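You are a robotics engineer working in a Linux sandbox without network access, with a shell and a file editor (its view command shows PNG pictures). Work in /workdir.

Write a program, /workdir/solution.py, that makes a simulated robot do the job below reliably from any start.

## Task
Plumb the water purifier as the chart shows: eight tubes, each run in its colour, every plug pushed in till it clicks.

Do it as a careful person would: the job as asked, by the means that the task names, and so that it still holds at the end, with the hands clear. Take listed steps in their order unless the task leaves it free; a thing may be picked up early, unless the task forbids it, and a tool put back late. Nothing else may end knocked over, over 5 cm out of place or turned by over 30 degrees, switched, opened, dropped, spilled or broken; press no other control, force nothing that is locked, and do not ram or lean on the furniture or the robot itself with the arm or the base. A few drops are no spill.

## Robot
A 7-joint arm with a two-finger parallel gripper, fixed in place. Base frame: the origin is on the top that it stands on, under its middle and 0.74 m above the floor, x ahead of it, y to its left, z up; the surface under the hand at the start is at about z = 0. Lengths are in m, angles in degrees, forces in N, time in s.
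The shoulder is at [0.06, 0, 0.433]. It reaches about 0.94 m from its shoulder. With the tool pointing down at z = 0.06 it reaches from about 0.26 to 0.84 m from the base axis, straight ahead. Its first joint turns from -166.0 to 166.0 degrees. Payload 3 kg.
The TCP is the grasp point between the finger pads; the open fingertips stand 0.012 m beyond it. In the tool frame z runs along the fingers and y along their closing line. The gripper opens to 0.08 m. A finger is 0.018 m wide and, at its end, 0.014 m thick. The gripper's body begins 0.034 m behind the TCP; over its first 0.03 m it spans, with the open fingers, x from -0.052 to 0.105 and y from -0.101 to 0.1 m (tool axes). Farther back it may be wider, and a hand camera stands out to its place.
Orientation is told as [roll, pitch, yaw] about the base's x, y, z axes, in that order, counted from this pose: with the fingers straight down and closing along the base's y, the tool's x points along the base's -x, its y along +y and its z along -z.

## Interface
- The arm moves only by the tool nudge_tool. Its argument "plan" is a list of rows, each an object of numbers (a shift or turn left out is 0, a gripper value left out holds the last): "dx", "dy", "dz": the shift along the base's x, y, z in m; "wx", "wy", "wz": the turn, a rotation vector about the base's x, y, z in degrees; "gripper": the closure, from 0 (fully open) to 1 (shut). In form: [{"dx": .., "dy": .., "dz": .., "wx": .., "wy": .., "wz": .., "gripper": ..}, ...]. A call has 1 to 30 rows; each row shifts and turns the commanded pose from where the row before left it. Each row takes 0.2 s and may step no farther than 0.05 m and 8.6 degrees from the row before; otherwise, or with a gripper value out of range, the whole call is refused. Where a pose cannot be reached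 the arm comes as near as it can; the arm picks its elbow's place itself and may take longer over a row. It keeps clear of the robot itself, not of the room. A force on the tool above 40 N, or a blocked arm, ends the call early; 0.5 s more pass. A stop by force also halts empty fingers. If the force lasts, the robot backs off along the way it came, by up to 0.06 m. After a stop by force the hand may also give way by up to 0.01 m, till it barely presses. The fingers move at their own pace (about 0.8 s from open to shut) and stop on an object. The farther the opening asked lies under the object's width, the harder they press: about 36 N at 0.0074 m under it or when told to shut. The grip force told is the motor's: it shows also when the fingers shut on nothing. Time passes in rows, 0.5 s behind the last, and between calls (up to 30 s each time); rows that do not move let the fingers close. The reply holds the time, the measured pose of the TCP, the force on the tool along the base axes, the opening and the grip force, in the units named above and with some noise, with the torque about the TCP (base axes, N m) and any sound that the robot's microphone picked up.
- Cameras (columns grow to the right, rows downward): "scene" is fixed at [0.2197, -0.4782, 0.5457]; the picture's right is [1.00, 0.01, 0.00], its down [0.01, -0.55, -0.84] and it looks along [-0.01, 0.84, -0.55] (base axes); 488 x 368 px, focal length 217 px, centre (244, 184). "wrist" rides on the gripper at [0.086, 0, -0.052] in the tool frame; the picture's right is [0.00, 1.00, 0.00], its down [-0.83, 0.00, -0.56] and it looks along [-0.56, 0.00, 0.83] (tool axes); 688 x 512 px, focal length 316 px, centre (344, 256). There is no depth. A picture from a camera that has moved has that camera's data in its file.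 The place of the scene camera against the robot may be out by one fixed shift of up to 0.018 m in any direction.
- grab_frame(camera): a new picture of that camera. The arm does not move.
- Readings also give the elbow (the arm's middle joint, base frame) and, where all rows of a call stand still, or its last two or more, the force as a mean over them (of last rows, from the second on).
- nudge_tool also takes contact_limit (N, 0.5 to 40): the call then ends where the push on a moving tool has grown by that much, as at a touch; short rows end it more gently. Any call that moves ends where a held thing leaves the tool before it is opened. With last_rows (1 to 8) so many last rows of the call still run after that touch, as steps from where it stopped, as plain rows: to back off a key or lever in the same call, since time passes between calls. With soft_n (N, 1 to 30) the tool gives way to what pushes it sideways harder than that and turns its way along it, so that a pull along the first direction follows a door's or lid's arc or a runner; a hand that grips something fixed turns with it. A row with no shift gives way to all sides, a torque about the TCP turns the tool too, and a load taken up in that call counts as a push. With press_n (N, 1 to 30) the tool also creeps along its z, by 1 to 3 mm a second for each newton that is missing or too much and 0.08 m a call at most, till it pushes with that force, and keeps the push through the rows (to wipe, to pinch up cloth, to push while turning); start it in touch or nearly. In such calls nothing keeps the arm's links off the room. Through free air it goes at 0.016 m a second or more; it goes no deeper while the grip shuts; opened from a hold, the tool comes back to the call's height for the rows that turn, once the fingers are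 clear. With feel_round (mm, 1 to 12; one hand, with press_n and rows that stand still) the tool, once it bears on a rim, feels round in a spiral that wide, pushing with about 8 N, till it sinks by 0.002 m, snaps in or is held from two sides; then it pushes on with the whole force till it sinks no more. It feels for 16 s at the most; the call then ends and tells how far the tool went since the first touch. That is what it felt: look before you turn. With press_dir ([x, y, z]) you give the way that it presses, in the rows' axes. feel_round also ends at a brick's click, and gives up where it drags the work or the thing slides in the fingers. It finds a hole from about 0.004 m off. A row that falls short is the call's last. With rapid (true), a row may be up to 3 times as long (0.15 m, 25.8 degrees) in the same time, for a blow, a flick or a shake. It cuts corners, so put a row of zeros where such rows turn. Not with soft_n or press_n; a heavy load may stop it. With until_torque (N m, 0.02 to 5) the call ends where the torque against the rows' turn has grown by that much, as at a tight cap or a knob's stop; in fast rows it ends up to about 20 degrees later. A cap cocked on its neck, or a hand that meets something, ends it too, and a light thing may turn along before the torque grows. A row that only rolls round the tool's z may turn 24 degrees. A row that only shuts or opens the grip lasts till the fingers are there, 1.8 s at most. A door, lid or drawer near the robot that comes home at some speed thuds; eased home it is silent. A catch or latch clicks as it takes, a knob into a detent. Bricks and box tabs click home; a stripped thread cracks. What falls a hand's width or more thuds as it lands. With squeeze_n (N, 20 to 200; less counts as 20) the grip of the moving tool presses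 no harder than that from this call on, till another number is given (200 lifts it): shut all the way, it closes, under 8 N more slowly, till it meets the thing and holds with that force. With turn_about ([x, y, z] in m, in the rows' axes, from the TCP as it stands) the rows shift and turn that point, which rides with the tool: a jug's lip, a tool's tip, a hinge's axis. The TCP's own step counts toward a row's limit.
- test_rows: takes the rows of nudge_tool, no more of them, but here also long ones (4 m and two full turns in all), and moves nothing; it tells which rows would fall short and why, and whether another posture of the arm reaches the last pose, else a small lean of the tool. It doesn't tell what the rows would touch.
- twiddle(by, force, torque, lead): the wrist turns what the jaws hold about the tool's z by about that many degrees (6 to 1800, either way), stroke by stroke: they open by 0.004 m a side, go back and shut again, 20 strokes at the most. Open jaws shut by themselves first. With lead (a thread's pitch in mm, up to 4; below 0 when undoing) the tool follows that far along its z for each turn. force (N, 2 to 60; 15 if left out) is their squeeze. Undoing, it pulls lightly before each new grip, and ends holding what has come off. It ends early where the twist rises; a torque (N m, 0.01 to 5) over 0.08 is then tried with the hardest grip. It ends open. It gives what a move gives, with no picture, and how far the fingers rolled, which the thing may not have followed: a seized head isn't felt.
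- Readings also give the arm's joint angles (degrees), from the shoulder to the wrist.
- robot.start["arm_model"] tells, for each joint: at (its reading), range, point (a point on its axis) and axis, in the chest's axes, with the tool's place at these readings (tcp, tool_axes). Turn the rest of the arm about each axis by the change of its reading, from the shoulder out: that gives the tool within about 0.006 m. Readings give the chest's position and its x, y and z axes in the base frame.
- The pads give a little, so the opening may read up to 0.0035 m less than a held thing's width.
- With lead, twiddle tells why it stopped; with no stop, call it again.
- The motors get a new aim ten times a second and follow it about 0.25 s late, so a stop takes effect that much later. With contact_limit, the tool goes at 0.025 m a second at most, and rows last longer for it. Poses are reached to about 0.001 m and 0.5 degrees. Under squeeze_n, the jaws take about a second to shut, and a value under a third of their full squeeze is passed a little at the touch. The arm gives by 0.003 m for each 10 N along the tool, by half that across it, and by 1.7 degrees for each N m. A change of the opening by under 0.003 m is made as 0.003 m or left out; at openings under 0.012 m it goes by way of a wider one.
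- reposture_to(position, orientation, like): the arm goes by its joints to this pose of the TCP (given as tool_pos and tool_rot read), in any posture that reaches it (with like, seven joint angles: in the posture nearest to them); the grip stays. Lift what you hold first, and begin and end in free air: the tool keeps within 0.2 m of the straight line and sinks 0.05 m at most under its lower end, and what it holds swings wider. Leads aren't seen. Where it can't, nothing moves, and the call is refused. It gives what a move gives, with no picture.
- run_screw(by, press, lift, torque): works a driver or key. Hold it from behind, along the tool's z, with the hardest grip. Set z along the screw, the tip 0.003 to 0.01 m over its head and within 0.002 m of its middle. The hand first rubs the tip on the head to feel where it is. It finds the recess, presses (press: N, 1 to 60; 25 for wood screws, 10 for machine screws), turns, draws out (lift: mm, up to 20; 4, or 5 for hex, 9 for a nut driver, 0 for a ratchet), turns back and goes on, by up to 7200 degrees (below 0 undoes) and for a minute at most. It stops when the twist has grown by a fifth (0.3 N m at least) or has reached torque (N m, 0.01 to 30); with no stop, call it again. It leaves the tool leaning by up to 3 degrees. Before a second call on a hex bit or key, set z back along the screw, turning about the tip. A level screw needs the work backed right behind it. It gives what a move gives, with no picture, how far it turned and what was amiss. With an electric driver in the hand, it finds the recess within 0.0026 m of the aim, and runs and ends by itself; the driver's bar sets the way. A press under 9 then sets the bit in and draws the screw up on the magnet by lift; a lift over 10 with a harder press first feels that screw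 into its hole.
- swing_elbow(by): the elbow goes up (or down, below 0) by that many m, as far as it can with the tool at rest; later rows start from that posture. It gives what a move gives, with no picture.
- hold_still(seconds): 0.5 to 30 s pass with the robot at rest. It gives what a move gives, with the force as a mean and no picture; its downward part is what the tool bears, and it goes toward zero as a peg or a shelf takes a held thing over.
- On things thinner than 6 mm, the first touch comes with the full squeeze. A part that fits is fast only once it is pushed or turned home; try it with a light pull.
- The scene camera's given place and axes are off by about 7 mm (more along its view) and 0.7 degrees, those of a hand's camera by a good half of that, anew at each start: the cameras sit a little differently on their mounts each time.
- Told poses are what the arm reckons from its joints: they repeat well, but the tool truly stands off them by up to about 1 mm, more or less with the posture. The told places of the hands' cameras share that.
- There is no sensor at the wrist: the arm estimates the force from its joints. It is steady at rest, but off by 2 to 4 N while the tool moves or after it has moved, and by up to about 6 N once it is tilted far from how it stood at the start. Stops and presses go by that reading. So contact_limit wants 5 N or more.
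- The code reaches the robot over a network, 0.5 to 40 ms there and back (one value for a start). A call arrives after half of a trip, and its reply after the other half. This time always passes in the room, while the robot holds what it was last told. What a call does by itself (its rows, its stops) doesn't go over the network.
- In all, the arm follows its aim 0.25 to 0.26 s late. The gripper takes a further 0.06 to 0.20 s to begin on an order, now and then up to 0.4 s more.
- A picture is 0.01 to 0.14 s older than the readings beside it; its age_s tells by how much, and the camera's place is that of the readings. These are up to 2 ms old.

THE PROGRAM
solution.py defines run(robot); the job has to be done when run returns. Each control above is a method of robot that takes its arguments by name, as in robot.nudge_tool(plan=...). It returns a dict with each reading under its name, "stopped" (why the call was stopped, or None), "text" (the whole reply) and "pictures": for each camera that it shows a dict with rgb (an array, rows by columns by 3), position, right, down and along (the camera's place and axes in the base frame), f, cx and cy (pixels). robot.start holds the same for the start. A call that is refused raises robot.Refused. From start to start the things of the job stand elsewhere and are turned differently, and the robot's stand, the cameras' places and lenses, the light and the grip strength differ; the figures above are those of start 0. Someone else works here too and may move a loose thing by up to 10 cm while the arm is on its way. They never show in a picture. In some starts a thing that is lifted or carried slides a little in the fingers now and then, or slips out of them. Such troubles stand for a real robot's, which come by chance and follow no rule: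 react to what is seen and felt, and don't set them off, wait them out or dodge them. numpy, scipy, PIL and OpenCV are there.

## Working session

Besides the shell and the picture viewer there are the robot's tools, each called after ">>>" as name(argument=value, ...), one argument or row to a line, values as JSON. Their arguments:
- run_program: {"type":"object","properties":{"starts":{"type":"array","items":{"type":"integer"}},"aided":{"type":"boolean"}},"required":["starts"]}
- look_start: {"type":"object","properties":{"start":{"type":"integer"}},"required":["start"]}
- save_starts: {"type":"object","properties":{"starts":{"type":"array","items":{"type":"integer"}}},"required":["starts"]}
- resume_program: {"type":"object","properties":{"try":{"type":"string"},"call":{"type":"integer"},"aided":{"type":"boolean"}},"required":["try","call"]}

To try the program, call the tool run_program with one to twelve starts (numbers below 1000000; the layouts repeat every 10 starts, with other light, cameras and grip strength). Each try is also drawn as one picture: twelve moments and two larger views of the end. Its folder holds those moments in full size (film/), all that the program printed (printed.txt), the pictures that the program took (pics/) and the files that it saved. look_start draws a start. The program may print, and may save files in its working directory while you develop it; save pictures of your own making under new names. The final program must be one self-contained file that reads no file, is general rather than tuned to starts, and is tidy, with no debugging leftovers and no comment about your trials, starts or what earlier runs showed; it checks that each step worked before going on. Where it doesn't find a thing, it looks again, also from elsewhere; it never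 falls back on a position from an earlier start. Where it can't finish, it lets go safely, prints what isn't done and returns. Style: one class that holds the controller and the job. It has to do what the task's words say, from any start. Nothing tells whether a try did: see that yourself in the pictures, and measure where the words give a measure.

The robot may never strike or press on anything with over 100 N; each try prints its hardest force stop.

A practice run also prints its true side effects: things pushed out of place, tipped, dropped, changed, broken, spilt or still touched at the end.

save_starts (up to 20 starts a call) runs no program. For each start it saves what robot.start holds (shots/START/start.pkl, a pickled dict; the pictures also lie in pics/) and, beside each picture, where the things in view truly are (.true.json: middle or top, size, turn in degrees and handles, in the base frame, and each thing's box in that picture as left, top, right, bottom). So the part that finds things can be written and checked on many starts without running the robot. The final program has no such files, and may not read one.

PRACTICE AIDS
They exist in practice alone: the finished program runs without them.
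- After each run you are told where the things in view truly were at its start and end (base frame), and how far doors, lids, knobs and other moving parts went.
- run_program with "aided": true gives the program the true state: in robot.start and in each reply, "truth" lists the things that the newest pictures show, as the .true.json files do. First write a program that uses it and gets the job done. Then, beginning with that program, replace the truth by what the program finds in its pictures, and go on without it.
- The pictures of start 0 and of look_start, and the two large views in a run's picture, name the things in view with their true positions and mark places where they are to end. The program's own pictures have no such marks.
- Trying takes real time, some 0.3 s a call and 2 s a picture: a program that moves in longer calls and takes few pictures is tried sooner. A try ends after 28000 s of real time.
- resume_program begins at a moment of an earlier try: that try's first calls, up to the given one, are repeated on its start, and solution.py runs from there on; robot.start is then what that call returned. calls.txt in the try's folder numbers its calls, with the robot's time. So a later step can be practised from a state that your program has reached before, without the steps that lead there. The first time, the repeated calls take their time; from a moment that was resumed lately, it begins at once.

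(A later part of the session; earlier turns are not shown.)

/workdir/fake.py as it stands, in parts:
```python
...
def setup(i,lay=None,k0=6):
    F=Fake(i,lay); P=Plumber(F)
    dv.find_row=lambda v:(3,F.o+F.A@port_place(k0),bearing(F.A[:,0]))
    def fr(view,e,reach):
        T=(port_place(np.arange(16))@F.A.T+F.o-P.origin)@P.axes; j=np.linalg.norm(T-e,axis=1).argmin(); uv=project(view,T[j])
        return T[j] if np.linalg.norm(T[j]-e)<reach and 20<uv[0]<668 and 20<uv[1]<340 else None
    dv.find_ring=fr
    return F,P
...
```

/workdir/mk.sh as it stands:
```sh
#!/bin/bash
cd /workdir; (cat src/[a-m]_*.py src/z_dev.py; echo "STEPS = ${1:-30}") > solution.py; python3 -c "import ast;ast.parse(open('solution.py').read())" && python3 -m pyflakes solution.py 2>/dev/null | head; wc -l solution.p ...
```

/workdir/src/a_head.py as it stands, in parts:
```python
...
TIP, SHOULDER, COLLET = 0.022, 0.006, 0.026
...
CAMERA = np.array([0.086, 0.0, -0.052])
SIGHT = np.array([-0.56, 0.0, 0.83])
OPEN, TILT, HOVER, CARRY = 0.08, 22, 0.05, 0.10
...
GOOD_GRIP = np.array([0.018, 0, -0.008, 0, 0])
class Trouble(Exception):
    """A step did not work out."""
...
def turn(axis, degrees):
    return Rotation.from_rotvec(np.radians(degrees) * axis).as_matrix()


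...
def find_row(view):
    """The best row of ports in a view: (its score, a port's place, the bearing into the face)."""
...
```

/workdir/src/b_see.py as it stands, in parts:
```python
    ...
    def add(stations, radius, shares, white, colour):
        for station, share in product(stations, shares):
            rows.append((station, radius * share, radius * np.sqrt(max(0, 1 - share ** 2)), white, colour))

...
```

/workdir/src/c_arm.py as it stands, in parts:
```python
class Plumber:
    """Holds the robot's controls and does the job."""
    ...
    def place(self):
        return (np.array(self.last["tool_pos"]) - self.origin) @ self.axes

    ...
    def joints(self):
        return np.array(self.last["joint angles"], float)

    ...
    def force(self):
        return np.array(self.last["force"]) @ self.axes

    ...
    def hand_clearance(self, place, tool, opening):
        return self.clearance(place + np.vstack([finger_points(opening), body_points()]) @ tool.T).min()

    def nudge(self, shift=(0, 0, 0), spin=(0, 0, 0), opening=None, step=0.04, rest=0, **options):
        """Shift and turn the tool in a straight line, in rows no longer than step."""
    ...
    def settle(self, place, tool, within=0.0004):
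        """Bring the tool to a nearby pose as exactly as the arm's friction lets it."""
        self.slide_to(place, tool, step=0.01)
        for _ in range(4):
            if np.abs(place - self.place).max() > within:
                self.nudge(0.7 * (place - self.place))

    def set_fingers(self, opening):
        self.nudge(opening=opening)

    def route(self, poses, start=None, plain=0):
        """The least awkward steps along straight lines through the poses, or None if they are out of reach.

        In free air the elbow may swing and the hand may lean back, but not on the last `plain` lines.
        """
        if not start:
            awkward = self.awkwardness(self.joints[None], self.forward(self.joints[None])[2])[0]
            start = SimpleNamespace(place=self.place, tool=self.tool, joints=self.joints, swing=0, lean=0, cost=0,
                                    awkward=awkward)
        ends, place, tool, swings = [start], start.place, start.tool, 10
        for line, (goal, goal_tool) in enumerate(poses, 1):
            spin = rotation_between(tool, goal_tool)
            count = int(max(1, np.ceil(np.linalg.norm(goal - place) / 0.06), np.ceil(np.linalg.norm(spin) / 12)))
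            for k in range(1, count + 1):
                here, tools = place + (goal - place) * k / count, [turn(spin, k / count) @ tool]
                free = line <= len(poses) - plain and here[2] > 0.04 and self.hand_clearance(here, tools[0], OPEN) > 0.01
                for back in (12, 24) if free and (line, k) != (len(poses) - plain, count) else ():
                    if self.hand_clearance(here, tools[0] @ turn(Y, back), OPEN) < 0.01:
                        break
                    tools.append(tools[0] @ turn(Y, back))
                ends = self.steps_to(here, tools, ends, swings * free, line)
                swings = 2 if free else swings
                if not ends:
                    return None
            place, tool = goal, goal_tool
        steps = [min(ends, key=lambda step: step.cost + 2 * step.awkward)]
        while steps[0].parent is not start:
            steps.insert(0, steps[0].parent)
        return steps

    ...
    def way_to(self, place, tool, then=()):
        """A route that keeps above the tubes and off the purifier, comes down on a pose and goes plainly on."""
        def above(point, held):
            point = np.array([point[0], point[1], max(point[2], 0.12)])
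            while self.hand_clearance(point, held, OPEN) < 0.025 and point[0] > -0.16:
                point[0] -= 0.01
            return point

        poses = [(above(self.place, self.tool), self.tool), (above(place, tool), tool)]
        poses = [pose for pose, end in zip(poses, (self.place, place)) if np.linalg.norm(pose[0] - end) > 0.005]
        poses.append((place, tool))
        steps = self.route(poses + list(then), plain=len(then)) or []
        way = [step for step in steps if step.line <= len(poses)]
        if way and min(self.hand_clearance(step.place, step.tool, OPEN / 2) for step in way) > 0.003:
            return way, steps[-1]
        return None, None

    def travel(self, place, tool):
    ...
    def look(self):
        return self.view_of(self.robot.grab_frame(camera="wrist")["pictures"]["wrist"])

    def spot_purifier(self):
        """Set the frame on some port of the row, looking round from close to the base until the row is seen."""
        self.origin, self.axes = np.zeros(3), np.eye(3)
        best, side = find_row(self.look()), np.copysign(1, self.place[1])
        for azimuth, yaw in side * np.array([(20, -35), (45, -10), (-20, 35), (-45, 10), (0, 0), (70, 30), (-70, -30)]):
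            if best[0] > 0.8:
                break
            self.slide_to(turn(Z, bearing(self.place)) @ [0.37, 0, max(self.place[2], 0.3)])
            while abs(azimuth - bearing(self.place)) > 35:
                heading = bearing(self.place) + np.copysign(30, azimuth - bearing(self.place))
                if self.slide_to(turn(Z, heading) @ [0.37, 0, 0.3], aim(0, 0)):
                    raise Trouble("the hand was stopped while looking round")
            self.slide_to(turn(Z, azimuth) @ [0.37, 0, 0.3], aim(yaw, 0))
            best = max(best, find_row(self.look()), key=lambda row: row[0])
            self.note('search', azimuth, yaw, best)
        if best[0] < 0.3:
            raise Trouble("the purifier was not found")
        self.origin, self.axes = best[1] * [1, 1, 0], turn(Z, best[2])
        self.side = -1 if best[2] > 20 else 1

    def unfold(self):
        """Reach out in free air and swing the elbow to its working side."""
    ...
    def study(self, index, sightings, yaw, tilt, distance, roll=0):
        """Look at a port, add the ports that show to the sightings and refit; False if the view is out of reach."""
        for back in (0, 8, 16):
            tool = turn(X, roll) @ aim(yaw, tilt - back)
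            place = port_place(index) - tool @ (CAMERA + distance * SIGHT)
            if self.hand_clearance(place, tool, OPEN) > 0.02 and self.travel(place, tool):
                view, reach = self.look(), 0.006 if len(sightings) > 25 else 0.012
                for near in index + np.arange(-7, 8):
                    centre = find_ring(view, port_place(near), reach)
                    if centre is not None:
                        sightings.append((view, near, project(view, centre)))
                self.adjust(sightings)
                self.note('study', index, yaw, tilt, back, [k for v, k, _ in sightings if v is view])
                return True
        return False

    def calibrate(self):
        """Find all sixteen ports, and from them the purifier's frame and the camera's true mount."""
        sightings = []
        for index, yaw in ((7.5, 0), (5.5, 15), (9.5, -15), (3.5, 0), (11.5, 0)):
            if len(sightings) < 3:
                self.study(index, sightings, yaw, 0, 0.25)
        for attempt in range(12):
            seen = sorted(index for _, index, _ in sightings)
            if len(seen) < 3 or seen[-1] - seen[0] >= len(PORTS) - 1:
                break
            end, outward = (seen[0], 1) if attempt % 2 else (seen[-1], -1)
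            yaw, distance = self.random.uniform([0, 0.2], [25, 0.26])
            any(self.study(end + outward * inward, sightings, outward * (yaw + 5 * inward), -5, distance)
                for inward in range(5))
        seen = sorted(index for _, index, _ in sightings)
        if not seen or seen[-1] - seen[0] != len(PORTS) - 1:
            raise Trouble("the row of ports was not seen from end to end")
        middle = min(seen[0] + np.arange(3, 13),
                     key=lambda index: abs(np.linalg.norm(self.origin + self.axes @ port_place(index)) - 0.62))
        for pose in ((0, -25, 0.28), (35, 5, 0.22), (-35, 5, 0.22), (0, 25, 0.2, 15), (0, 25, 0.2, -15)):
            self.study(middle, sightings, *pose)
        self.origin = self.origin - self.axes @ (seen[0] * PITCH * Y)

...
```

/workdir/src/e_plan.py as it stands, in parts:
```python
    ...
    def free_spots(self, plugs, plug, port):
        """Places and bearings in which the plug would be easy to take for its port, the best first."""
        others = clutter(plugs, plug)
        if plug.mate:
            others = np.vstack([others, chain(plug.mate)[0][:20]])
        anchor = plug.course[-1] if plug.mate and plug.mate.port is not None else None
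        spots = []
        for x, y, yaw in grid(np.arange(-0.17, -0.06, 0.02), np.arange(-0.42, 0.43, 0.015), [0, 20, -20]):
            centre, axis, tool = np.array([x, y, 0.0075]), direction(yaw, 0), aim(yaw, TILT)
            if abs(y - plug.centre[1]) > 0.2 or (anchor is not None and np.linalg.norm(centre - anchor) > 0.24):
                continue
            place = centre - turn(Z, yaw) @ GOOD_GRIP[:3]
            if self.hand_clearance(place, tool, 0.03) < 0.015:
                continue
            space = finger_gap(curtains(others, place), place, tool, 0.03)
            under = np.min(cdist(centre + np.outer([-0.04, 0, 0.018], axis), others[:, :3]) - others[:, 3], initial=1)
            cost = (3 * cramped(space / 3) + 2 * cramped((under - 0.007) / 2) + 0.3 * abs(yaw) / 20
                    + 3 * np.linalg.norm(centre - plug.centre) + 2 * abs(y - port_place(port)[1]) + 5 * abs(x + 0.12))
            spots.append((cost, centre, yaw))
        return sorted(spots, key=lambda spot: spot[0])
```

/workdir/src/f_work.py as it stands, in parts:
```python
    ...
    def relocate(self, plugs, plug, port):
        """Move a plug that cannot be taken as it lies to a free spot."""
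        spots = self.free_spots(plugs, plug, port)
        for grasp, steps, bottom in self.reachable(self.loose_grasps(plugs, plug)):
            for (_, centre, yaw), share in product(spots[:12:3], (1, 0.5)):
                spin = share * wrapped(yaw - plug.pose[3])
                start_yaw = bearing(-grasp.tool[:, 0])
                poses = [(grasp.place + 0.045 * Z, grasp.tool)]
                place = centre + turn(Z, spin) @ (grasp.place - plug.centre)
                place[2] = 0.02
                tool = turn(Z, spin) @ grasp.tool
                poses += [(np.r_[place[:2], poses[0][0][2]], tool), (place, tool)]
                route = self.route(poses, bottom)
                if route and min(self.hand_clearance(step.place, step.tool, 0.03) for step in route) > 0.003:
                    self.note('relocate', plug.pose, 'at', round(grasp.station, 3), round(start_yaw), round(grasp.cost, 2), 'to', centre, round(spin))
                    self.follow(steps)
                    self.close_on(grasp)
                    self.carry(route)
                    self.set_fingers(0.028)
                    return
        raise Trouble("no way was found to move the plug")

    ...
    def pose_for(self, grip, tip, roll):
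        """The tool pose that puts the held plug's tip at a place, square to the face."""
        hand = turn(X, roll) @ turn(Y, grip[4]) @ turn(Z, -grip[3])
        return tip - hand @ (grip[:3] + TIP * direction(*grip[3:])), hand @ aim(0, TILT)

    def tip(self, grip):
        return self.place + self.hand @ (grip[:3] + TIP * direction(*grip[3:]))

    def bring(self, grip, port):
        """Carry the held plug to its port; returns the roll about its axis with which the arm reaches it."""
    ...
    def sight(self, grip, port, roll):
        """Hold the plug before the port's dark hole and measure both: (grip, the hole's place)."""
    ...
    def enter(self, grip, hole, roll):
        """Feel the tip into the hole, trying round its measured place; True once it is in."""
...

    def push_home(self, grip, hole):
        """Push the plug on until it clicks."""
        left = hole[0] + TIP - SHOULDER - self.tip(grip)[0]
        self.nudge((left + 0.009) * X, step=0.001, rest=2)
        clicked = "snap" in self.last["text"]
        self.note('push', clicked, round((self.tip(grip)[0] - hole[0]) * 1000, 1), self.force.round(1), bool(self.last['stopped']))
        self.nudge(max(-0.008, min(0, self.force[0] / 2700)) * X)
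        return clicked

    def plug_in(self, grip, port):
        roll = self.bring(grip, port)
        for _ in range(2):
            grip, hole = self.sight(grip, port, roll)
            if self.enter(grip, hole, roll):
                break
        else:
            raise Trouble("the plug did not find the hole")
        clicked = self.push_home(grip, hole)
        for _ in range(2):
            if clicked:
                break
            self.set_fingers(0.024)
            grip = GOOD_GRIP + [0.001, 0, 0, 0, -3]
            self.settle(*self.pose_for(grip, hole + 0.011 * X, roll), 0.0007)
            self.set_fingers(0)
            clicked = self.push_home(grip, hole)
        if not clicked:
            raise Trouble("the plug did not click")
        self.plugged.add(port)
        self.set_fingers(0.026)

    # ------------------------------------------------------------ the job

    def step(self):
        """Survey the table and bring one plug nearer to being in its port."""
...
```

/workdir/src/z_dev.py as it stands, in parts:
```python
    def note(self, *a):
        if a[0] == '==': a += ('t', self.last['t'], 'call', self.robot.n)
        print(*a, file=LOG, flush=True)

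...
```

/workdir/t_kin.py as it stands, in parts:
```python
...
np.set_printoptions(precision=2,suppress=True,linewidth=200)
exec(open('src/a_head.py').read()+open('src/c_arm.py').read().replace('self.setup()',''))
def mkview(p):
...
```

>>> run_program(
  starts=[33,43,34,55,36,37,29,59,31,32],
)

```text
start 33: the program ran to its end; ended at 26 s after 26 calls; force stops 0; side effects: none; picture: runs/021_start33/film.png
truly, at the start (base frame, m): red tube middle [0.419, 0.211, 0.004]; stem plug middle [0.527, 0.153, 0.008], turned -129.0 degrees; stem plug middle [0.497, 0.116, 0.008], turned -129.0 degrees; yellow tube middle [0.567, 0.271, 0.009]; stem plug middle [0.688, 0.269, 0.007], turned -97.0 degrees; stem plug middle [0.686, 0.254, 0.008], turned -90.0 degrees; yellow tube middle [0.409, 0.114, 0.004]; stem plug middle [0.507, 0.041, 0.008], turned -138.0 degrees; stem plug middle [0.472, 0.009, 0.008], turned -138.0 degrees; yellow tube middle [0.272, -0.01, 0.004]; stem plug middle [0.362, -0.094, 0.008], turned -144.0 degrees; stem plug middle [0.323, -0.122, 0.008], turned -144.0 degrees; black tube middle [0.339, 0.034, 0.004]; stem plug middle [0.446, -0.025, 0.008], turned -130.0 degrees; stem plug middle [0.415, -0.062, 0.008], turned -130.0 degrees; blue tube middle [0.557, 0.287, 0.009]
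truly, at the end (base frame, m): red tube middle [0.419, 0.211, 0.004]; stem plug middle [0.527, 0.153, 0.008], turned -129.0 degrees; stem plug middle [0.497, 0.116, 0.008], turned -129.0 degrees; yellow tube middle [0.567, 0.271, 0.009]; stem plug middle [0.686, 0.254, 0.008], turned -90.0 degrees; yellow tube middle [0.409, 0.114, 0.004]; stem plug middle [0.507, 0.041, 0.008], turned -138.0 degrees; stem plug middle [0.472, 0.009, 0.008], turned -138.0 degrees; yellow tube middle [0.272, -0.01, 0.004]; stem plug middle [0.362, -0.094, 0.008], turned -144.0 degrees; stem plug middle [0.323, -0.122, 0.008], turned -144.0 degrees; black tube middle [0.339, 0.034, 0.004]; stem plug middle [0.446, -0.025, 0.008], turned -130.0 degrees; stem plug middle [0.415, -0.062, 0.008], turned -130.0 degrees; blue tube middle [0.557, 0.287, 0.009]; stem plug middle [0.655, 0.206, 0.008], turned -145.0 degrees
CRASH
END 0 25.5 2

start 43: the program ran to its end; ended at 29 s after 28 calls; force stops 0; side effects: none; picture: runs/021_start43/film.png
truly, at the start (base frame, m): red tube middle [0.419, 0.211, 0.004]; stem plug middle [0.527, 0.153, 0.008], turned -129.0 degrees; stem plug middle [0.497, 0.116, 0.008], turned -129.0 degrees; yellow tube middle [0.567, 0.271, 0.009]; stem plug middle [0.688, 0.269, 0.007], turned -97.0 degrees; stem plug middle [0.686, 0.254, 0.008], turned -90.0 degrees; yellow tube middle [0.409, 0.114, 0.004]; stem plug middle [0.507, 0.041, 0.008], turned -138.0 degrees; stem plug middle [0.472, 0.009, 0.008], turned -138.0 degrees; yellow tube middle [0.272, -0.01, 0.004]; stem plug middle [0.362, -0.094, 0.008], turned -144.0 degrees; stem plug middle [0.323, -0.122, 0.008], turned -144.0 degrees; black tube middle [0.339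, 0.034, 0.004]; stem plug middle [0.446, -0.025, 0.008], turned -130.0 degrees; stem plug middle [0.415, -0.062, 0.008], turned -130.0 degrees; blue tube middle [0.557, 0.287, 0.009]
truly, at the end (base frame, m): yellow tube middle [0.272, -0.01, 0.004]; stem plug middle [0.362, -0.094, 0.008], turned -144.0 degrees; stem plug middle [0.323, -0.122, 0.008], turned -144.0 degrees; blue tube middle [0.089, -0.22, 0.004]; stem plug middle [0.21, -0.242, 0.008], turned -112.0 degrees; stem plug middle [0.192, -0.286, 0.008], turned -112.0 degrees; blue tube middle [0.173, -0.022, 0.004]; stem plug middle [0.252, -0.116, 0.008], turned -151.0 degrees; stem plug middle [0.21, -0.139, 0.008], turned -151.0 degrees
CRASH
END 0 28.6 1

start 34: the program ran to its end; ended at 24 s after 25 calls; force stops 0; side effects: none; picture: runs/021_start34/film.png
truly, at the start (base frame, m): red tube middle [0.52, 0.312, 0.005]; stem plug middle [0.591, 0.213, 0.008], turned -155.0 degrees; stem plug middle [0.557, 0.198, 0.014], turned -151.0 degrees; yellow tube middle [0.583, 0.403, 0.004]; stem plug middle [0.703, 0.377, 0.008], turned -113.0 degrees; stem plug middle [0.684, 0.333, 0.008], turned -113.0 degrees; yellow tube middle [0.442, 0.206, 0.006]; stem plug middle [0.511, 0.112, 0.008], turned -155.0 degrees; stem plug middle [0.501, 0.098, 0.007], turned -142.0 degrees; yellow tube middle [0.348, 0.173, 0.004]; stem plug middle [0.425, 0.078, 0.008], turned -152.0 degrees; stem plug middle [0.383, 0.055, 0.008], turned -152.0 degrees; black tube middle [0.425, 0.104, 0.005]; stem plug middle [0.526, 0.031, 0.008], turned -144.0 degrees; stem plug middle [0.487, 0.003, 0.008], turned -144.0 degrees; blue tube middle [0.514, 0.211, 0.006]
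truly, at the end (base frame, m): red tube middle [0.52, 0.312, 0.005]; stem plug middle [0.591, 0.213, 0.008], turned -155.0 degrees; stem plug middle [0.557, 0.198, 0.014], turned -151.0 degrees; yellow tube middle [0.583, 0.403, 0.004]; stem plug middle [0.703, 0.377, 0.008], turned -113.0 degrees; stem plug middle [0.684, 0.333, 0.008], turned -113.0 degrees; yellow tube middle [0.442, 0.206, 0.006]; stem plug middle [0.511, 0.112, 0.008], turned -155.0 degrees; stem plug middle [0.501, 0.098, 0.007], turned -142.0 degrees; yellow tube middle [0.348, 0.173, 0.004]; stem plug middle [0.425, 0.078, 0.008], turned -152.0 degrees; stem plug middle [0.383, 0.055, 0.008], turned -152.0 degrees; black tube middle [0.425, 0.104, 0.005]; stem plug middle [0.526, 0.031, 0.008], turned -144.0 degrees; stem plug middle [0.487, 0.003, 0.008], turned -144.0 degrees; blue tube middle [0.514, 0.211, 0.006]
CRASH
END 0 23.8 1

start 55: the program ran to its end; ended at 28 s after 27 calls; force stops 0; side effects: none; picture: runs/021_start55/film.png
truly, at the start (base frame, m): red tube middle [0.257, -0.044, 0.004]; stem plug middle [0.356, 0.027, 0.008], turned -66.0 degrees; stem plug middle [0.369, -0.002, 0.008], turned -57.0 degrees; yellow tube middle [0.205, 0.084, 0.004]; stem plug middle [0.248, 0.199, 0.008], turned -32.0 degrees; stem plug middle [0.289, 0.173, 0.008], turned -32.0 degrees; yellow tube middle [0.345, -0.022, 0.005]; stem plug middle [0.455, 0.033, 0.007], turned -75.0 degrees; stem plug middle [0.467, -0.014, 0.007], turned -74.0 degrees; yellow tube middle [0.445, -0.241, 0.004]; stem plug middle [0.533, -0.155, 0.008], turned -57.0 degrees; stem plug middle [0.559, -0.195, 0.008], turned -57.0 degrees; black tube middle [0.503, -0.178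, 0.01]; stem plug middle [0.53, -0.06, 0.008], turned -28.0 degrees; stem plug middle [0.572, -0.083, 0.008], turned -28.0 degrees; blue tube middle [0.307, 0.004, 0.012]
truly, at the end (base frame, m): red tube middle [0.257, -0.044, 0.004]; stem plug middle [0.356, 0.027, 0.008], turned -66.0 degrees; stem plug middle [0.369, -0.002, 0.008], turned -57.0 degrees; yellow tube middle [0.205, 0.084, 0.004]; stem plug middle [0.248, 0.199, 0.008], turned -32.0 degrees; stem plug middle [0.289, 0.173, 0.008], turned -32.0 degrees; yellow tube middle [0.345, -0.022, 0.005]; stem plug middle [0.455, 0.033, 0.007], turned -75.0 degrees; stem plug middle [0.467, -0.014, 0.007], turned -74.0 degrees; yellow tube middle [0.445, -0.241, 0.004]; stem plug middle [0.533, -0.155, 0.008], turned -57.0 degrees; stem plug middle [0.559, -0.195, 0.008], turned -57.0 degrees; black tube middle [0.503, -0.178, 0.01]; stem plug middle [0.53, -0.06, 0.008], turned -28.0 degrees; blue tube middle [0.307, 0.004, 0.012]; stem plug middle [0.336, 0.121, 0.008], turned -25.0 degrees
CRASH
END 0 27.6 1

start 36: the program ran to its end; ended at 26 s after 27 calls; force stops 0; side effects: none; picture: runs/021_start36/film.png
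truly, at the start (base frame, m): red tube middle [0.483, 0.146, 0.005]; stem plug middle [0.596, 0.091, 0.007], turned -125.0 degrees; stem plug middle [0.563, 0.061, 0.007], turned -123.0 degrees; yellow tube middle [0.623, 0.329, 0.004]; stem plug middle [0.712, 0.245, 0.008], turned -144.0 degrees; stem plug middle [0.673, 0.217, 0.008], turned -144.0 degrees; yellow tube middle [0.352, 0.036, 0.006]; stem plug middle [0.465, 0.023, 0.012], turned 93.0 degrees; stem plug middle [0.466, -0.001, 0.01], turned 63.0 degrees; yellow tube middle [0.38, -0.145, 0.083]; stem plug middle [0.326, -0.069, 0.014], turned 40.0 degrees; stem plug middle [0.306, -0.083, 0.015], turned 63.0 degrees; black tube middle [0.297, -0.033, 0.007]; stem plug middle [0.414, -0.052, 0.008], turned 87.0 degrees; stem plug middle [0.404, -0.083, 0.01], turned 58.0 degrees; blue tube middle [0.456, 0.233, 0.004]
truly, at the end (base frame, m): yellow tube middle [0.38, -0.145, 0.083]; stem plug middle [0.326, -0.069, 0.014], turned 40.0 degrees; stem plug middle [0.306, -0.083, 0.015], turned 63.0 degrees; stem plug middle [0.404, -0.083, 0.01], turned 58.0 degrees; blue tube middle [0.106, -0.182, 0.004]; stem plug middle [0.215, -0.238, 0.008], turned -129.0 degrees; stem plug middle [0.185, -0.275, 0.008], turned -128.0 degrees; blue tube middle [0.235, -0.041, 0.006]; stem plug middle [0.262, -0.158, 0.007], turned -177.0 degrees; stem plug middle [0.24, -0.162, 0.007], turned -168.0 degrees
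CRASH
END 0 25.9 2

start 37: the program ran to its end; ended at 21 s after 18 calls; force stops 0; side effects: none; picture: runs/021_start37/film.png
truly, at the start (base frame, m): red tube middle [0.494, 0.268, 0.004]; stem plug middle [0.6, 0.204, 0.008], turned -132.0 degrees; stem plug middle [0.566, 0.17, 0.008], turned -132.0 degrees; yellow tube middle [0.675, 0.353, 0.004]; stem plug middle [0.792, 0.317, 0.008], turned -118.0 degrees; stem plug middle [0.769, 0.275, 0.008], turned -118.0 degrees; yellow tube middle [0.487, 0.155, 0.004]; stem plug middle [0.59, 0.09, 0.008], turned -133.0 degrees; stem plug middle [0.558, 0.055, 0.008], turned -133.0 degrees; yellow tube middle [0.304, 0.058, 0.006]; stem plug middle [0.391, -0.023, 0.008], turned -144.0 degrees; stem plug middle [0.372, -0.044, 0.008], turned -136.0 degrees; black tube middle [0.363, 0.093, 0.007]; stem plug middle [0.484, 0.067, 0.007], turned -112.0 degrees; stem plug middle [0.464, 0.029, 0.007], turned -110.0 degrees; blue tube middle [0.557, 0.324, 0.004]
truly, at the end (base frame, m): red tube middle [0.494, 0.268, 0.004]; stem plug middle [0.6, 0.204, 0.008], turned -132.0 degrees; stem plug middle [0.566, 0.17, 0.008], turned -132.0 degrees; yellow tube middle [0.675, 0.353, 0.004]; stem plug middle [0.792, 0.317, 0.008], turned -118.0 degrees; stem plug middle [0.769, 0.275, 0.008], turned -118.0 degrees; yellow tube middle [0.487, 0.155, 0.004]; stem plug middle [0.59, 0.09, 0.008], turned -133.0 degrees; stem plug middle [0.558, 0.055, 0.008], turned -133.0 degrees; yellow tube middle [0.304, 0.058, 0.006]; stem plug middle [0.391, -0.023, 0.008], turned -144.0 degrees; stem plug middle [0.372, -0.044, 0.008], turned -136.0 degrees; black tube middle [0.363, 0.093,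 0.007]; stem plug middle [0.484, 0.067, 0.007], turned -112.0 degrees; stem plug middle [0.464, 0.029, 0.007], turned -110.0 degrees; blue tube middle [0.557, 0.324, 0.004]
CRASH
END 0 20.7 1

start 29: the program ran to its end; ended at 23 s after 20 calls; force stops 0; side effects: none; picture: runs/021_start29/film.png
truly, at the start (base frame, m): red tube middle [0.227, 0.272, 0.004]; yellow tube middle [0.235, 0.516, 0.004]; yellow tube middle [0.218, 0.162, 0.004]; yellow tube middle [0.233, -0.023, 0.004]; stem plug middle [0.355, -0.019, 0.008], turned -100.0 degrees; stem plug middle [0.347, -0.066, 0.008], turned -100.0 degrees; black tube middle [0.23, 0.072, 0.004]; stem plug middle [0.352, 0.09, 0.008], turned -93.0 degrees; stem plug middle [0.349, 0.042, 0.008], turned -93.0 degrees; blue tube middle [0.229, 0.398, 0.004]; blue tube middle [0.132, -0.183, 0.004]; stem plug middle [0.254, -0.182, 0.008], turned -101.0 degrees; stem plug middle [0.245, -0.229, 0.008], turned -100.0 degrees; blue tube middle [0.218, -0.147, 0.004]; stem plug middle [0.317, -0.121, 0.008], turned -59.0 degrees; stem plug middle [0.341, -0.162, 0.008], turned -59.0 degrees
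truly, at the end (base frame, m): yellow tube middle [0.233, -0.023, 0.004]; stem plug middle [0.355, -0.019, 0.008], turned -100.0 degrees; stem plug middle [0.347, -0.066, 0.008], turned -100.0 degrees; black tube middle [0.23, 0.072, 0.004]; blue tube middle [0.132, -0.183, 0.004]; stem plug middle [0.254, -0.182, 0.008], turned -101.0 degrees; stem plug middle [0.245, -0.229, 0.008], turned -100.0 degrees; blue tube middle [0.218, -0.147, 0.004]; stem plug middle [0.317, -0.121, 0.008], turned -59.0 degrees; stem plug middle [0.341, -0.162, 0.008], turned -59.0 degrees
CRASH
END 0 23.2 1

start 59: the program ran to its end; ended at 22 s after 19 calls; force stops 0; side effects: none; picture: runs/021_start59/film.png
truly, at the start (base frame, m): red tube middle [0.227, 0.272, 0.004]; stem plug middle [0.349, 0.267, 0.008], turned -104.0 degrees; stem plug middle [0.338, 0.22, 0.008], turned -104.0 degrees; yellow tube middle [0.235, 0.516, 0.004]; stem plug middle [0.357, 0.526, 0.008], turned -97.0 degrees; stem plug middle [0.352, 0.478, 0.008], turned -97.0 degrees; yellow tube middle [0.218, 0.162, 0.004]; stem plug middle [0.339, 0.18, 0.008], turned -93.0 degrees; stem plug middle [0.337, 0.132, 0.008], turned -93.0 degrees; yellow tube middle [0.233, -0.023, 0.004]; stem plug middle [0.355, -0.019, 0.008], turned -100.0 degrees; stem plug middle [0.347, -0.066, 0.008], turned -100.0 degrees; black tube middle [0.23, 0.072, 0.004]; stem plug middle [0.352, 0.09, 0.008], turned -93.0 degrees; stem plug middle [0.349, 0.042, 0.008], turned -93.0 degrees; blue tube middle [0.229, 0.398, 0.004]
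truly, at the end (base frame, m): red tube middle [0.227, 0.272, 0.004]; stem plug middle [0.349, 0.267, 0.008], turned -104.0 degrees; stem plug middle [0.338, 0.22, 0.008], turned -104.0 degrees; yellow tube middle [0.235, 0.516, 0.004]; yellow tube middle [0.218, 0.162, 0.004]; stem plug middle [0.339, 0.18, 0.008], turned -93.0 degrees; stem plug middle [0.337, 0.132, 0.008], turned -93.0 degrees; yellow tube middle [0.233, -0.023, 0.004]; stem plug middle [0.355, -0.019, 0.008], turned -100.0 degrees; stem plug middle [0.347, -0.066, 0.008], turned -100.0 degrees; black tube middle [0.23, 0.072, 0.004]; blue tube middle [0.229, 0.398, 0.004]; stem plug middle [0.35, 0.379, 0.008], turned -88.0 degrees; blue tube middle [0.132, -0.183, 0.004]; stem plug middle [0.254, -0.182, 0.008], turned -101.0 degrees; stem plug middle [0.245, -0.229, 0.008], turned -100.0 degrees
CRASH
END 0 21.7 1

start 31: the program ran to its end; ended at 18 s after 14 calls; force stops 0; side effects: none; picture: runs/021_start31/film.png
truly, at the start (base frame, m): red tube middle [0.232, 0.42, 0.004]; stem plug middle [0.33, 0.487, 0.008], turned -67.0 degrees; stem plug middle [0.344, 0.466, 0.008], turned -59.0 degrees; yellow tube middle [0.199, 0.514, 0.011]; stem plug middle [0.221, 0.629, 0.008], turned 176.0 degrees; stem plug middle [0.263, 0.614, 0.016], turned 141.0 degrees; yellow tube middle [0.183, 0.346, 0.006]; stem plug middle [0.286, 0.405, 0.008], turned 124.0 degrees; stem plug middle [0.3, 0.324, 0.01], turned 76.0 degrees; yellow tube middle [0.133, 0.214, 0.004]; stem plug middle [0.248, 0.253, 0.008], turned -82.0 degrees; stem plug middle [0.255, 0.211, 0.008], turned -82.0 degrees; black tube middle [0.195, 0.268, 0.005]; stem plug middle [0.317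, 0.289, 0.008], turned -96.0 degrees; stem plug middle [0.312, 0.241, 0.008], turned -95.0 degrees; blue tube middle [0.165, 0.589, 0.006]
truly, at the end (base frame, m): red tube middle [0.232, 0.42, 0.004]; stem plug middle [0.33, 0.487, 0.008], turned -67.0 degrees; stem plug middle [0.344, 0.466, 0.008], turned -59.0 degrees; yellow tube middle [0.199, 0.514, 0.011]; stem plug middle [0.221, 0.629, 0.008], turned 176.0 degrees; stem plug middle [0.263, 0.614, 0.016], turned 141.0 degrees; yellow tube middle [0.183, 0.346, 0.006]; stem plug middle [0.286, 0.405, 0.008], turned 124.0 degrees; stem plug middle [0.3, 0.324, 0.01], turned 76.0 degrees; yellow tube middle [0.133, 0.214, 0.004]; stem plug middle [0.248, 0.253, 0.008], turned -82.0 degrees; stem plug middle [0.255, 0.211, 0.008], turned -82.0 degrees; black tube middle [0.195, 0.268, 0.005]; stem plug middle [0.317, 0.289, 0.008], turned -96.0 degrees; stem plug middle [0.312, 0.241, 0.008], turned -95.0 degrees; blue tube middle [0.165, 0.589, 0.006]
CRASH
END 0 17.6 1

start 32: the program ran to its end; ended at 14 s after 14 calls; force stops 0; side effects: none; picture: runs/021_start32/film.png
truly, at the start (base frame, m): red tube middle [0.59, 0.333, 0.004]; stem plug middle [0.657, 0.23, 0.008], turned -159.0 degrees; stem plug middle [0.612, 0.212, 0.008], turned -158.0 degrees; yellow tube middle [0.568, 0.47, 0.004]; stem plug middle [0.652, 0.386, 0.014], turned -145.0 degrees; stem plug middle [0.639, 0.372, 0.008], turned -135.0 degrees; yellow tube middle [0.463, 0.294, 0.006]; stem plug middle [0.571, 0.251, 0.011], turned 75.0 degrees; stem plug middle [0.558, 0.222, 0.008], turned 47.0 degrees; yellow tube middle [0.324, 0.2, 0.004]; stem plug middle [0.397, 0.102, 0.008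], turned -155.0 degrees; black tube middle [0.449, 0.199, 0.004]; stem plug middle [0.526, 0.104, 0.008], turned -154.0 degrees; stem plug middle [0.483, 0.082, 0.008], turned -151.0 degrees; blue tube middle [0.664, 0.428, 0.004]; stem plug middle [0.733, 0.327, 0.008], turned -157.0 degrees
truly, at the end (base frame, m): yellow tube middle [0.324, 0.2, 0.004]; blue tube middle [0.295, 0.004, 0.008]; stem plug middle [0.285, -0.111, 0.01], turned 6.0 degrees; stem plug middle [0.255, -0.108, 0.007], turned -28.0 degrees; blue tube middle [0.263, 0.012, 0.008]; stem plug middle [0.382, -0.005, 0.008], turned -109.0 degrees; stem plug middle [0.376, -0.031, 0.008], turned -101.0 degrees
CRASH
END 0 13.6 1
```

```bash
cd /workdir; cat runs/021_start32/log.txt | cut -c1-200; grep -h "search\|Error\|Trouble" runs/021_*/log.txt | cut -c1-160
```

```text
study 7.5 0 0 0 [np.float64(2.5), np.float64(3.5), np.float64(4.5), np.float64(5.5), np.float64(6.5), np.float64(7.5), np.float64(8.5), np.float64(9.5), np.float64(10.5), np.float64(11.5), np.float64(
study 12.5 -20.33175598000681 -5 0 [np.float64(8.5), np.float64(9.5), np.float64(10.5), np.float64(11.5), np.float64(12.5), np.float64(13.5), np.float64(14.5), np.float64(15.5)]
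study 15.5 -13.590624786635571 -5 0 [np.float64(11.5), np.float64(12.5), np.float64(13.5), np.float64(14.5), np.float64(15.5)]
Traceback (most recent call last):
  File "solution.py", line 1365, in run
    try: P.work()
         ~~~~~~^^
  File "solution.py", line 1321, in work
    self.calibrate()
    ~~~~~~~~~~~~~~^^
  File "solution.py", line 932, in calibrate
    raise Trouble("the row of ports was not seen from end to end")
<run_path>.Trouble: the row of ports was not seen from end to end
search 20.0 -35.0 (np.float64(2.1539970545402993), array([0.399, 0.086, 0.04 ]), -0.25297681190399596)
    raise Trouble("the row of ports was not seen from end to end")
<run_path>.Trouble: the row of ports was not seen from end to end
    raise Trouble("the row of ports was not seen from end to end")
<run_path>.Trouble: the row of ports was not seen from end to end
    raise Trouble("the row of ports was not seen from end to end")
<run_path>.Trouble: the row of ports was not seen from end to end
search -20.0 35.0 (np.float64(0.3004757270678494), array([ 0.486, -0.082,  0.04 ]), -45.19598233101073)
search -45.0 10.0 (np.float64(0.3004757270678494), array([ 0.486, -0.082,  0.04 ]), -45.19598233101073)
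search 20.0 -35.0 (np.float64(3.8907100736939504), array([ 0.485, -0.081,  0.04 ]), -45.60921833056293)
    raise Trouble("the row of ports was not seen from end to end")
<run_path>.Trouble: the row of ports was not seen from end to end
search -20.0 35.0 (0, None, None)
search -45.0 10.0 (0, None, None)
search 20.0 -35.0 (np.float64(4.107553743689031), array([0.582, 0.029, 0.04 ]), -45.07996026856364)
    raise Trouble("the row of ports was not seen from end to end")
<run_path>.Trouble: the row of ports was not seen from end to end
search -20.0 35.0 (np.float64(0.3802416147940072), array([ 0.477, -0.078,  0.04 ]), -43.990103153075935)
search -45.0 10.0 (np.float64(0.4719278072287969), array([ 0.309, -0.246,  0.04 ]), -43.68400193553432)
search 20.0 -35.0 (np.float64(3.628589919829473), array([ 0.485, -0.068,  0.04 ]), -43.99424618813144)
    raise Trouble("the row of ports was not seen from end to end")
<run_path>.Trouble: the row of ports was not seen from end to end
search -20.0 35.0 (np.float64(0.8545442555191085), array([ 0.422, -0.147,  0.04 ]), -45.0703250064697)
    raise Trouble("the row of ports was not seen from end to end")
<run_path>.Trouble: the row of ports was not seen from end to end
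search -20.0 35.0 (np.float64(0.2593736275232277), array([ 0.486, -0.082,  0.04 ]), -44.695557333976105)
search -45.0 10.0 (np.float64(0.3329768838409374), array([ 0.382, -0.182,  0.04 ]), -44.71260008097928)
search 20.0 -35.0 (np.float64(4.067915557707909), array([ 0.449, -0.123,  0.04 ]), -44.33274943395172)
    raise Trouble("the row of ports was not seen from end to end")
<run_path>.Trouble: the row of ports was not seen from end to end
search 20.0 -35.0 (np.float64(0.4305072680973635), array([0.51 , 0.055, 0.04 ]), 44.50805977762236)
search 45.0 -10.0 (np.float64(0.4305072680973635), array([0.51 , 0.055, 0.04 ]), 44.50805977762236)
search -20.0 35.0 (np.float64(4.399882911048844), array([0.544, 0.023, 0.04 ]), 44.74444075906905)
    raise Trouble("the row of ports was not seen from end to end")
<run_path>.Trouble: the row of ports was not seen from end to end
search 20.0 -35.0 (np.float64(2.539675665263636), array([0.399, 0.09 , 0.04 ]), -0.05955457160375986)
    raise Trouble("the row of ports was not seen from end to end")
<run_path>.Trouble: the row of ports was not seen from end to end
```

```bash
cd /workdir; cat > t10.py <<'E'
from fake import *
Plumber.note=lambda s,*a:print(*a[:-1],np.array(a[-1]))
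F,P=setup(1,None,6); P.spot_purifier(); P.unfold()
w=P.way_to
def way(p,t,then=()):
    r=w(p,t,then); print('  way',p,bool(r[0]),P.joints.round()); return r
P.way_to=way
P.calibrate()
E
python3 t10.py 2>&1 | head -40
```

```text
  way [-0.054  0.     0.196] True [110.  25. -45. 116.  33.  55.  45.]
study 7.5 0 0 0 [ 2.5  3.5  4.5  5.5  6.5  7.5  8.5  9.5 10.5 11.5 12.5]
  way [-0.04  -0.225  0.204] True [106.  23. -48. 140.  36.  30.  28.]
study 12.5 -20.33175598000681 -5 0 [ 8.5  9.5 10.5 11.5 12.5 13.5 14.5 15.5 16.5]
  way [-0.042 -0.422  0.205] True [129.  22. -92. 161.  52.  34.   9.]
study 16.5 -13.590624786635571 -5 0 [11.5 12.5 13.5 14.5 15.5 16.5]
Traceback (most recent call last):
  File "/workdir/t10.py", line 8, in <module>
    P.calibrate()
    ~~~~~~~~~~~^^
  File "cls", line 342, in calibrate
dv.Trouble: the row of ports was not seen from end to end
```

```bash
cd /workdir; python3 - <<'E'
s=open('src/c_arm.py').read()
s=s.replace("for back in (0, 8, 16):\n            tool = turn(X, roll)","for back, farther in product((0, 8, 16), (0, 0.03)):\n            tool = turn(X, roll)").replace("(CAMERA + distance * SIGHT)","(CAMERA + (distance + farther) * SIGHT)")
s=s.replace("self.random.uniform([0, 0.2], [25, 0.26])","self.random.uniform([0, 0.21], [20, 0.26])").replace("outward * (yaw + 5 * inward), -5, distance)","outward * (yaw + 5 * inward), 5, distance)")
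s=s.replace("self.note('study', index, yaw, tilt, back, [k for v, k, _ in sightings if v is view])","self.note('study', index, round(yaw), tilt, back, np.array([k for v, k, _ in sightings if v is view]))")
s=s.replace("best, side = find_row(self.look()), np.copysign(1, self.place[1])","best = find_row(self.look())\n        side = np.copysign(1, -best[2] if best[0] > 0.1 and abs(best[2]) > 20 else self.place[1])")
open('src/c_arm.py','w').write(s)
E
timeout 550 python3 t9.py 1 9 0 2 3 5; ./mk.sh 0
```

```text
LAY 1 cal [145. 140. 163.  92. 100. 124.] 13 0.6
6 1:165 0:159 1:160 0:143 1:128 0:102 1:74 13 0.4s [-0.19  0.02] -28 0 17 0.3s [ 99.  56. -29. 124.  85.   2.  -3.] J4max 156 clear -0.005
LAY 9 cal [149. 163. 167. 132. 123. 143. 138.] 18 0.7
14 1:121 0:138 1:155 0:163 1:165 0:159 1:154 11 0.4s [-0.18 -0.26] 17 0 14 0.2s [  35.   57.  -49.  147.  132.   51. -126.] J4max 168 clear -0.015
LAY 0 cal [133. 125. 154.  72. 104. 131. 121.] 17 0.6
LAY 2 cal [136. 121. 155.  60. 103. 129. 116.] 18 0.7
15 1:169 0:158 1:148 0:129 1:109 0:79 2:57 12 0.4s [-0.1  -0.26] -9 -8 15 0.4s [ 67.  71. -42. 154. 147.  33. -63.] J4max 168 clear -0.005
0 1:169 0:159 1:148 0:129 1:109 0:79 2:57 11 0.4s [-0.14  0.28] 22 15 15 0.5s [ 38.  86. -24.  45.   7.  32.  83.] J4max 89 clear -0.005
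15 1:170 0:159 1:148 0:128 1:110 0:79 2:57 11 0.4s [-0.12 -0.26] 14 -8 17 0.4s [ 63.  68. -42. 153. 148.  31. -68.] J4max 167 clear -0.005
0 1:169 0:159 1:148 0:128 1:110 0:79 2:57 11 0.3s [-0.13  0.27] -31 15 14 0.4s [ 39.  87. -25.  45.   8.  32.  83.] J4max 73 clear -0.005
LAY 3 cal [144. 140. 162.  98. 104. 132. 122.] 15 0.6
LAY 5 cal [149. 148. 115. 163. 107. 125. 134.] 19 0.6
0 1:55 0:91 1:118 0:133 1:150 0:157 1:162 7 0.2s [-0.1   0.23] -39 0 15 0.2s [ -30.   58.   46.  151. -147.   40.   99.] J4max 169 clear -0.007
1370 solution.py
```

```bash
cd /workdir; python3 - <<'E'
s=open('src/c_arm.py').read()
s=s.replace('''                free = line <= len(poses) - plain and here[2] > 0.04 and self.hand_clearance(here, tools[0], OPEN) > 0.01
''','''                room = self.hand_clearance(here, tools[0], OPEN / 2)
                if room < 0.003 and line <= len(poses) - plain:
                    return None
                free = line <= len(poses) - plain and here[2] > 0.04 and room > 0.012
''').replace("tools[0] @ turn(Y, back), OPEN) < 0.01:","tools[0] @ turn(Y, back), OPEN / 2) < 0.012:")
s=s.replace('''        steps = self.route(poses + list(then), plain=len(then)) or []
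        way = [step for step in steps if step.line <= len(poses)]
        if way and min(self.hand_clearance(step.place, step.tool, OPEN / 2) for step in way) > 0.003:
            return way, steps[-1]
        return None, None
''','''        steps = self.route(poses + list(then), plain=len(then))
        return ([step for step in steps if step.line <= len(poses)], steps[-1]) if steps else (None, None)
''')
open('src/c_arm.py','w').write(s)
s=open('src/e_plan.py').read()
s=s.replace('''            spots.append((cost, centre, yaw))
        return sorted(spots, key=lambda spot: spot[0])''','''            spots.append((cost, centre, yaw, place, tool))
        found = []
        for _, centre, yaw, place, tool in sorted(spots, key=lambda spot: spot[0])[:150]:
            if all(np.linalg.norm(centre - other) > 0.025 for other, _ in found) and len(found) < 4:
                if self.way_to(place + (HOVER + 0.01) * Z, tool, [(place, tool)])[0]:
                    found.append((centre, yaw))
        return found''')
open('src/e_plan.py','w').write(s)
s=open('src/f_work.py').read()
s=s.replace("for (_, centre, yaw), share in product(spots[:12:3], (1, 0.5)):","for share, (centre, yaw) in product((1, 0.5), spots):")
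s=s.replace('''                route = self.route(poses, bottom)
                if route and min(self.hand_clearance(step.place, step.tool, 0.03) for step in route) > 0.003:
''','''                route = self.route(poses, bottom)
                if route:
''')
a=s.index('    def push_home(self'); b=s.index('    # ------------------------------------------------------------ the job')
s=s[:a]+'''    def push_home(self, grip, hole):
        """Push the plug on until it clicks, or as far as the hand has room to; True if it clicked."""
        left = hole[0] + TIP - SHOULDER - self.tip(grip)[0]
        room = self.hand_clearance(self.place + left * X, self.tool, 0.015) + 0.004
        self.nudge((left + (0.009 if room > 0 else min(room, -0.003))) * X, step=0.001, rest=2)
        clicked = "snap" in self.last["text"]
        self.note('push', clicked, round(room * 1000, 1), round((self.tip(grip)[0] - hole[0]) * 1000, 1), self.force.round(1), bool(self.last['stopped']))
        self.nudge(max(-0.008, min(0, self.force[0] / 2700)) * X)
        return clicked

    def plug_in(self, grip, port):
        roll = self.bring(grip, port)
        for _ in range(2):
            grip, hole = self.sight(grip, port, roll)
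            if self.enter(grip, hole, roll):
                break
        else:
            raise Trouble("the plug did not find the hole")
        clicked = self.push_home(grip, hole)
        for _ in range(2):
            if clicked:
                break
            depth = min(self.tip(grip)[0] - hole[0], 0.011)
            self.set_fingers(0.024)
            grip = GOOD_GRIP + [0.001, 0, 0, 0, -3]
            self.settle(*self.pose_for(grip, hole + depth * X, roll), 0.0007)
            self.set_fingers(0)
            clicked = self.push_home(grip, hole)
        if not clicked:
            raise Trouble("the plug did not click")
        self.plugged.add(port)
        self.set_fingers(0.026)

'''+s[b:]
open('src/f_work.py','w').write(s)
E
timeout 550 python3 t9.py 9 5; ./mk.sh 36
```

```text
LAY 9 cal [149. 163. 167. 132. 123. 143. 138.] 18 0.7
LAY 5 cal [149. 148. 115. 163. 107. 125. 134.] 19 0.7
0 1:55 0:90 1:117 0:133 1:150 0:157 1:162 11 0.4s [-0.1   0.23] -10 the port is out of reach 4 0.4s [ -88.   81.   39.  155. -155.   47.   51.] J4max 0 clear -0.005
1377 solution.py
```

>>> run_program(
  starts=[33,29,55,31],
)

```text
start 33: the program ran to its end; ended at 1862 s after 1506 calls; force stops 1, the hardest at 44 N; side effects: none; picture: runs/022_start33/film.png
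truly, at the start (base frame, m): red tube middle [0.419, 0.211, 0.004]; stem plug middle [0.527, 0.153, 0.008], turned -129.0 degrees; stem plug middle [0.497, 0.116, 0.008], turned -129.0 degrees; yellow tube middle [0.567, 0.271, 0.009]; stem plug middle [0.688, 0.269, 0.007], turned -97.0 degrees; stem plug middle [0.686, 0.254, 0.008], turned -90.0 degrees; yellow tube middle [0.409, 0.114, 0.004]; stem plug middle [0.507, 0.041, 0.008], turned -138.0 degrees; stem plug middle [0.472, 0.009, 0.008], turned -138.0 degrees; yellow tube middle [0.272, -0.01, 0.004]; stem plug middle [0.362, -0.094, 0.008], turned -144.0 degrees; stem plug middle [0.323, -0.122, 0.008], turned -144.0 degrees; black tube middle [0.339, 0.034, 0.004]; stem plug middle [0.446, -0.025, 0.008], turned -130.0 degrees; stem plug middle [0.415, -0.062, 0.008], turned -130.0 degrees; blue tube middle [0.557, 0.287, 0.009]
truly, at the end (base frame, m): red tube middle [0.73, 0.239, 0.027]; yellow tube middle [0.577, 0.176, 0.022]; yellow tube middle [0.519, 0.125, 0.022]; yellow tube middle [0.275, -0.014, 0.004]; stem plug middle [0.39, -0.083, 0.008], turned -136.0 degrees; black tube middle [0.35, 0.091, 0.005]; stem plug middle [0.444, -0.034, 0.008], turned -155.0 degrees; stem plug middle [0.34, 0.002, 0.017], turned -160.0 degrees; blue tube middle [0.315, -0.087, 0.023]; stem plug middle [0.444, -0.108, 0.04], turned -134.0 degrees; stem plug middle [0.31, -0.244, 0.04], turned -136.0 degrees; blue tube middle [0.212, -0.182, 0.027]; stem plug middle [0.345, -0.212, 0.04], turned -135.0 degrees; stem plug middle [0.243, -0.314, 0.04], turned -135.0 degrees; blue tube middle [0.17, -0.026, 0.004]; stem plug middle [0.25, -0.12, 0.008], turned -152.0 degrees
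END 11 1862.4 172

start 29: the program ran to its end; ended at 1606 s after 1245 calls; force stops 0; side effects: none; picture: runs/022_start29/film.png
truly, at the start (base frame, m): red tube middle [0.227, 0.272, 0.004]; yellow tube middle [0.235, 0.516, 0.004]; yellow tube middle [0.218, 0.162, 0.004]; yellow tube middle [0.233, -0.023, 0.004]; stem plug middle [0.355, -0.019, 0.008], turned -100.0 degrees; stem plug middle [0.347, -0.066, 0.008], turned -100.0 degrees; black tube middle [0.23, 0.072, 0.004]; stem plug middle [0.352, 0.09, 0.008], turned -93.0 degrees; stem plug middle [0.349, 0.042, 0.008], turned -93.0 degrees; blue tube middle [0.229, 0.398, 0.004]; blue tube middle [0.132, -0.183, 0.004]; stem plug middle [0.254, -0.182, 0.008], turned -101.0 degrees; stem plug middle [0.245, -0.229, 0.008], turned -100.0 degrees; blue tube middle [0.218, -0.147, 0.004]; stem plug middle [0.317, -0.121, 0.008], turned -59.0 degrees; stem plug middle [0.341, -0.162, 0.008], turned -59.0 degrees
truly, at the end (base frame, m): blue tube middle [0.231, -0.136, 0.021]; stem plug middle [0.108, -0.178, 0.01], turned 99.0 degrees; stem plug middle [0.392, -0.154, 0.04], turned -90.0 degrees; blue tube middle [0.278, -0.176, 0.031]; stem plug middle [0.394, -0.25, 0.04], turned -90.0 degrees; blue tube middle [0.221, -0.14, 0.004]
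END 7 1605.6 218

start 55: the program ran to its end; ended at 1878 s after 1692 calls; force stops 0; side effects: ro blue tube is still touched; picture: runs/022_start55/film.png
truly, at the start (base frame, m): red tube middle [0.257, -0.044, 0.004]; stem plug middle [0.356, 0.027, 0.008], turned -66.0 degrees; stem plug middle [0.369, -0.002, 0.008], turned -57.0 degrees; yellow tube middle [0.205, 0.084, 0.004]; stem plug middle [0.248, 0.199, 0.008], turned -32.0 degrees; stem plug middle [0.289, 0.173, 0.008], turned -32.0 degrees; yellow tube middle [0.345, -0.022, 0.005]; stem plug middle [0.455, 0.033, 0.007], turned -75.0 degrees; stem plug middle [0.467, -0.014, 0.007], turned -74.0 degrees; yellow tube middle [0.445, -0.241, 0.004]; stem plug middle [0.533, -0.155, 0.008], turned -57.0 degrees; stem plug middle [0.559, -0.195, 0.008], turned -57.0 degrees; black tube middle [0.503, -0.178, 0.01]; stem plug middle [0.53, -0.06, 0.008], turned -28.0 degrees; stem plug middle [0.572, -0.083, 0.008], turned -28.0 degrees; blue tube middle [0.307, 0.004, 0.012]
truly, at the end (base frame, m): red tube middle [0.289, -0.053, 0.004]; yellow tube middle [0.323, 0.079, 0.021]; stem plug middle [0.511, -0.085, 0.008], turned -69.0 degrees; blue tube middle [0.599, -0.196, 0.028]; blue tube middle [0.649, -0.3, 0.017]; stem plug middle [0.615, -0.17, 0.008], turned -26.0 degrees; blue tube middle [0.663, -0.306, 0.014]; stem plug middle [0.731, -0.255, 0.008], turned -67.0 degrees
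END 8 1877.8 174

start 31: the program ran to its end; ended at 981 s after 776 calls; force stops 0; side effects: none; picture: runs/022_start31/film.png
truly, at the start (base frame, m): red tube middle [0.232, 0.42, 0.004]; stem plug middle [0.33, 0.487, 0.008], turned -67.0 degrees; stem plug middle [0.344, 0.466, 0.008], turned -59.0 degrees; yellow tube middle [0.199, 0.514, 0.011]; stem plug middle [0.221, 0.629, 0.008], turned 176.0 degrees; stem plug middle [0.263, 0.614, 0.016], turned 141.0 degrees; yellow tube middle [0.183, 0.346, 0.006]; stem plug middle [0.286, 0.405, 0.008], turned 124.0 degrees; stem plug middle [0.3, 0.324, 0.01], turned 76.0 degrees; yellow tube middle [0.133, 0.214, 0.004]; stem plug middle [0.248, 0.253, 0.008], turned -82.0 degrees; stem plug middle [0.255, 0.211, 0.008], turned -82.0 degrees; black tube middle [0.195, 0.268, 0.005]; stem plug middle [0.317, 0.289, 0.008], turned -96.0 degrees; stem plug middle [0.312, 0.241, 0.008], turned -95.0 degrees; blue tube middle [0.165, 0.589, 0.006]
truly, at the end (base frame, m): red tube middle [0.233, 0.413, 0.004]; stem plug middle [0.335, 0.477, 0.008], turned -68.0 degrees; stem plug middle [0.342, 0.462, 0.008], turned -55.0 degrees; yellow tube middle [0.312, 0.211, 0.005]; stem plug middle [0.178, 0.267, 0.009], turned -95.0 degrees; yellow tube middle [0.179, 0.319, 0.006]; stem plug middle [0.295, 0.329, 0.008], turned 102.0 degrees; stem plug middle [0.296, 0.301, 0.011], turned 75.0 degrees; yellow tube middle [0.134, 0.215, 0.004]; stem plug middle [0.248, 0.25, 0.008], turned -84.0 degrees; stem plug middle [0.254, 0.225, 0.008], turned -75.0 degrees; black tube middle [0.194, 0.263, 0.005]; stem plug middle [0.315, 0.284, 0.008], turned -96.0 degrees; stem plug middle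 [0.312, 0.242, 0.008], turned -91.0 degrees; blue tube middle [0.283, 0.14, 0.043]; stem plug middle [0.394, 0.238, 0.04], turned -90.0 degrees
END 2 980.7 140
```

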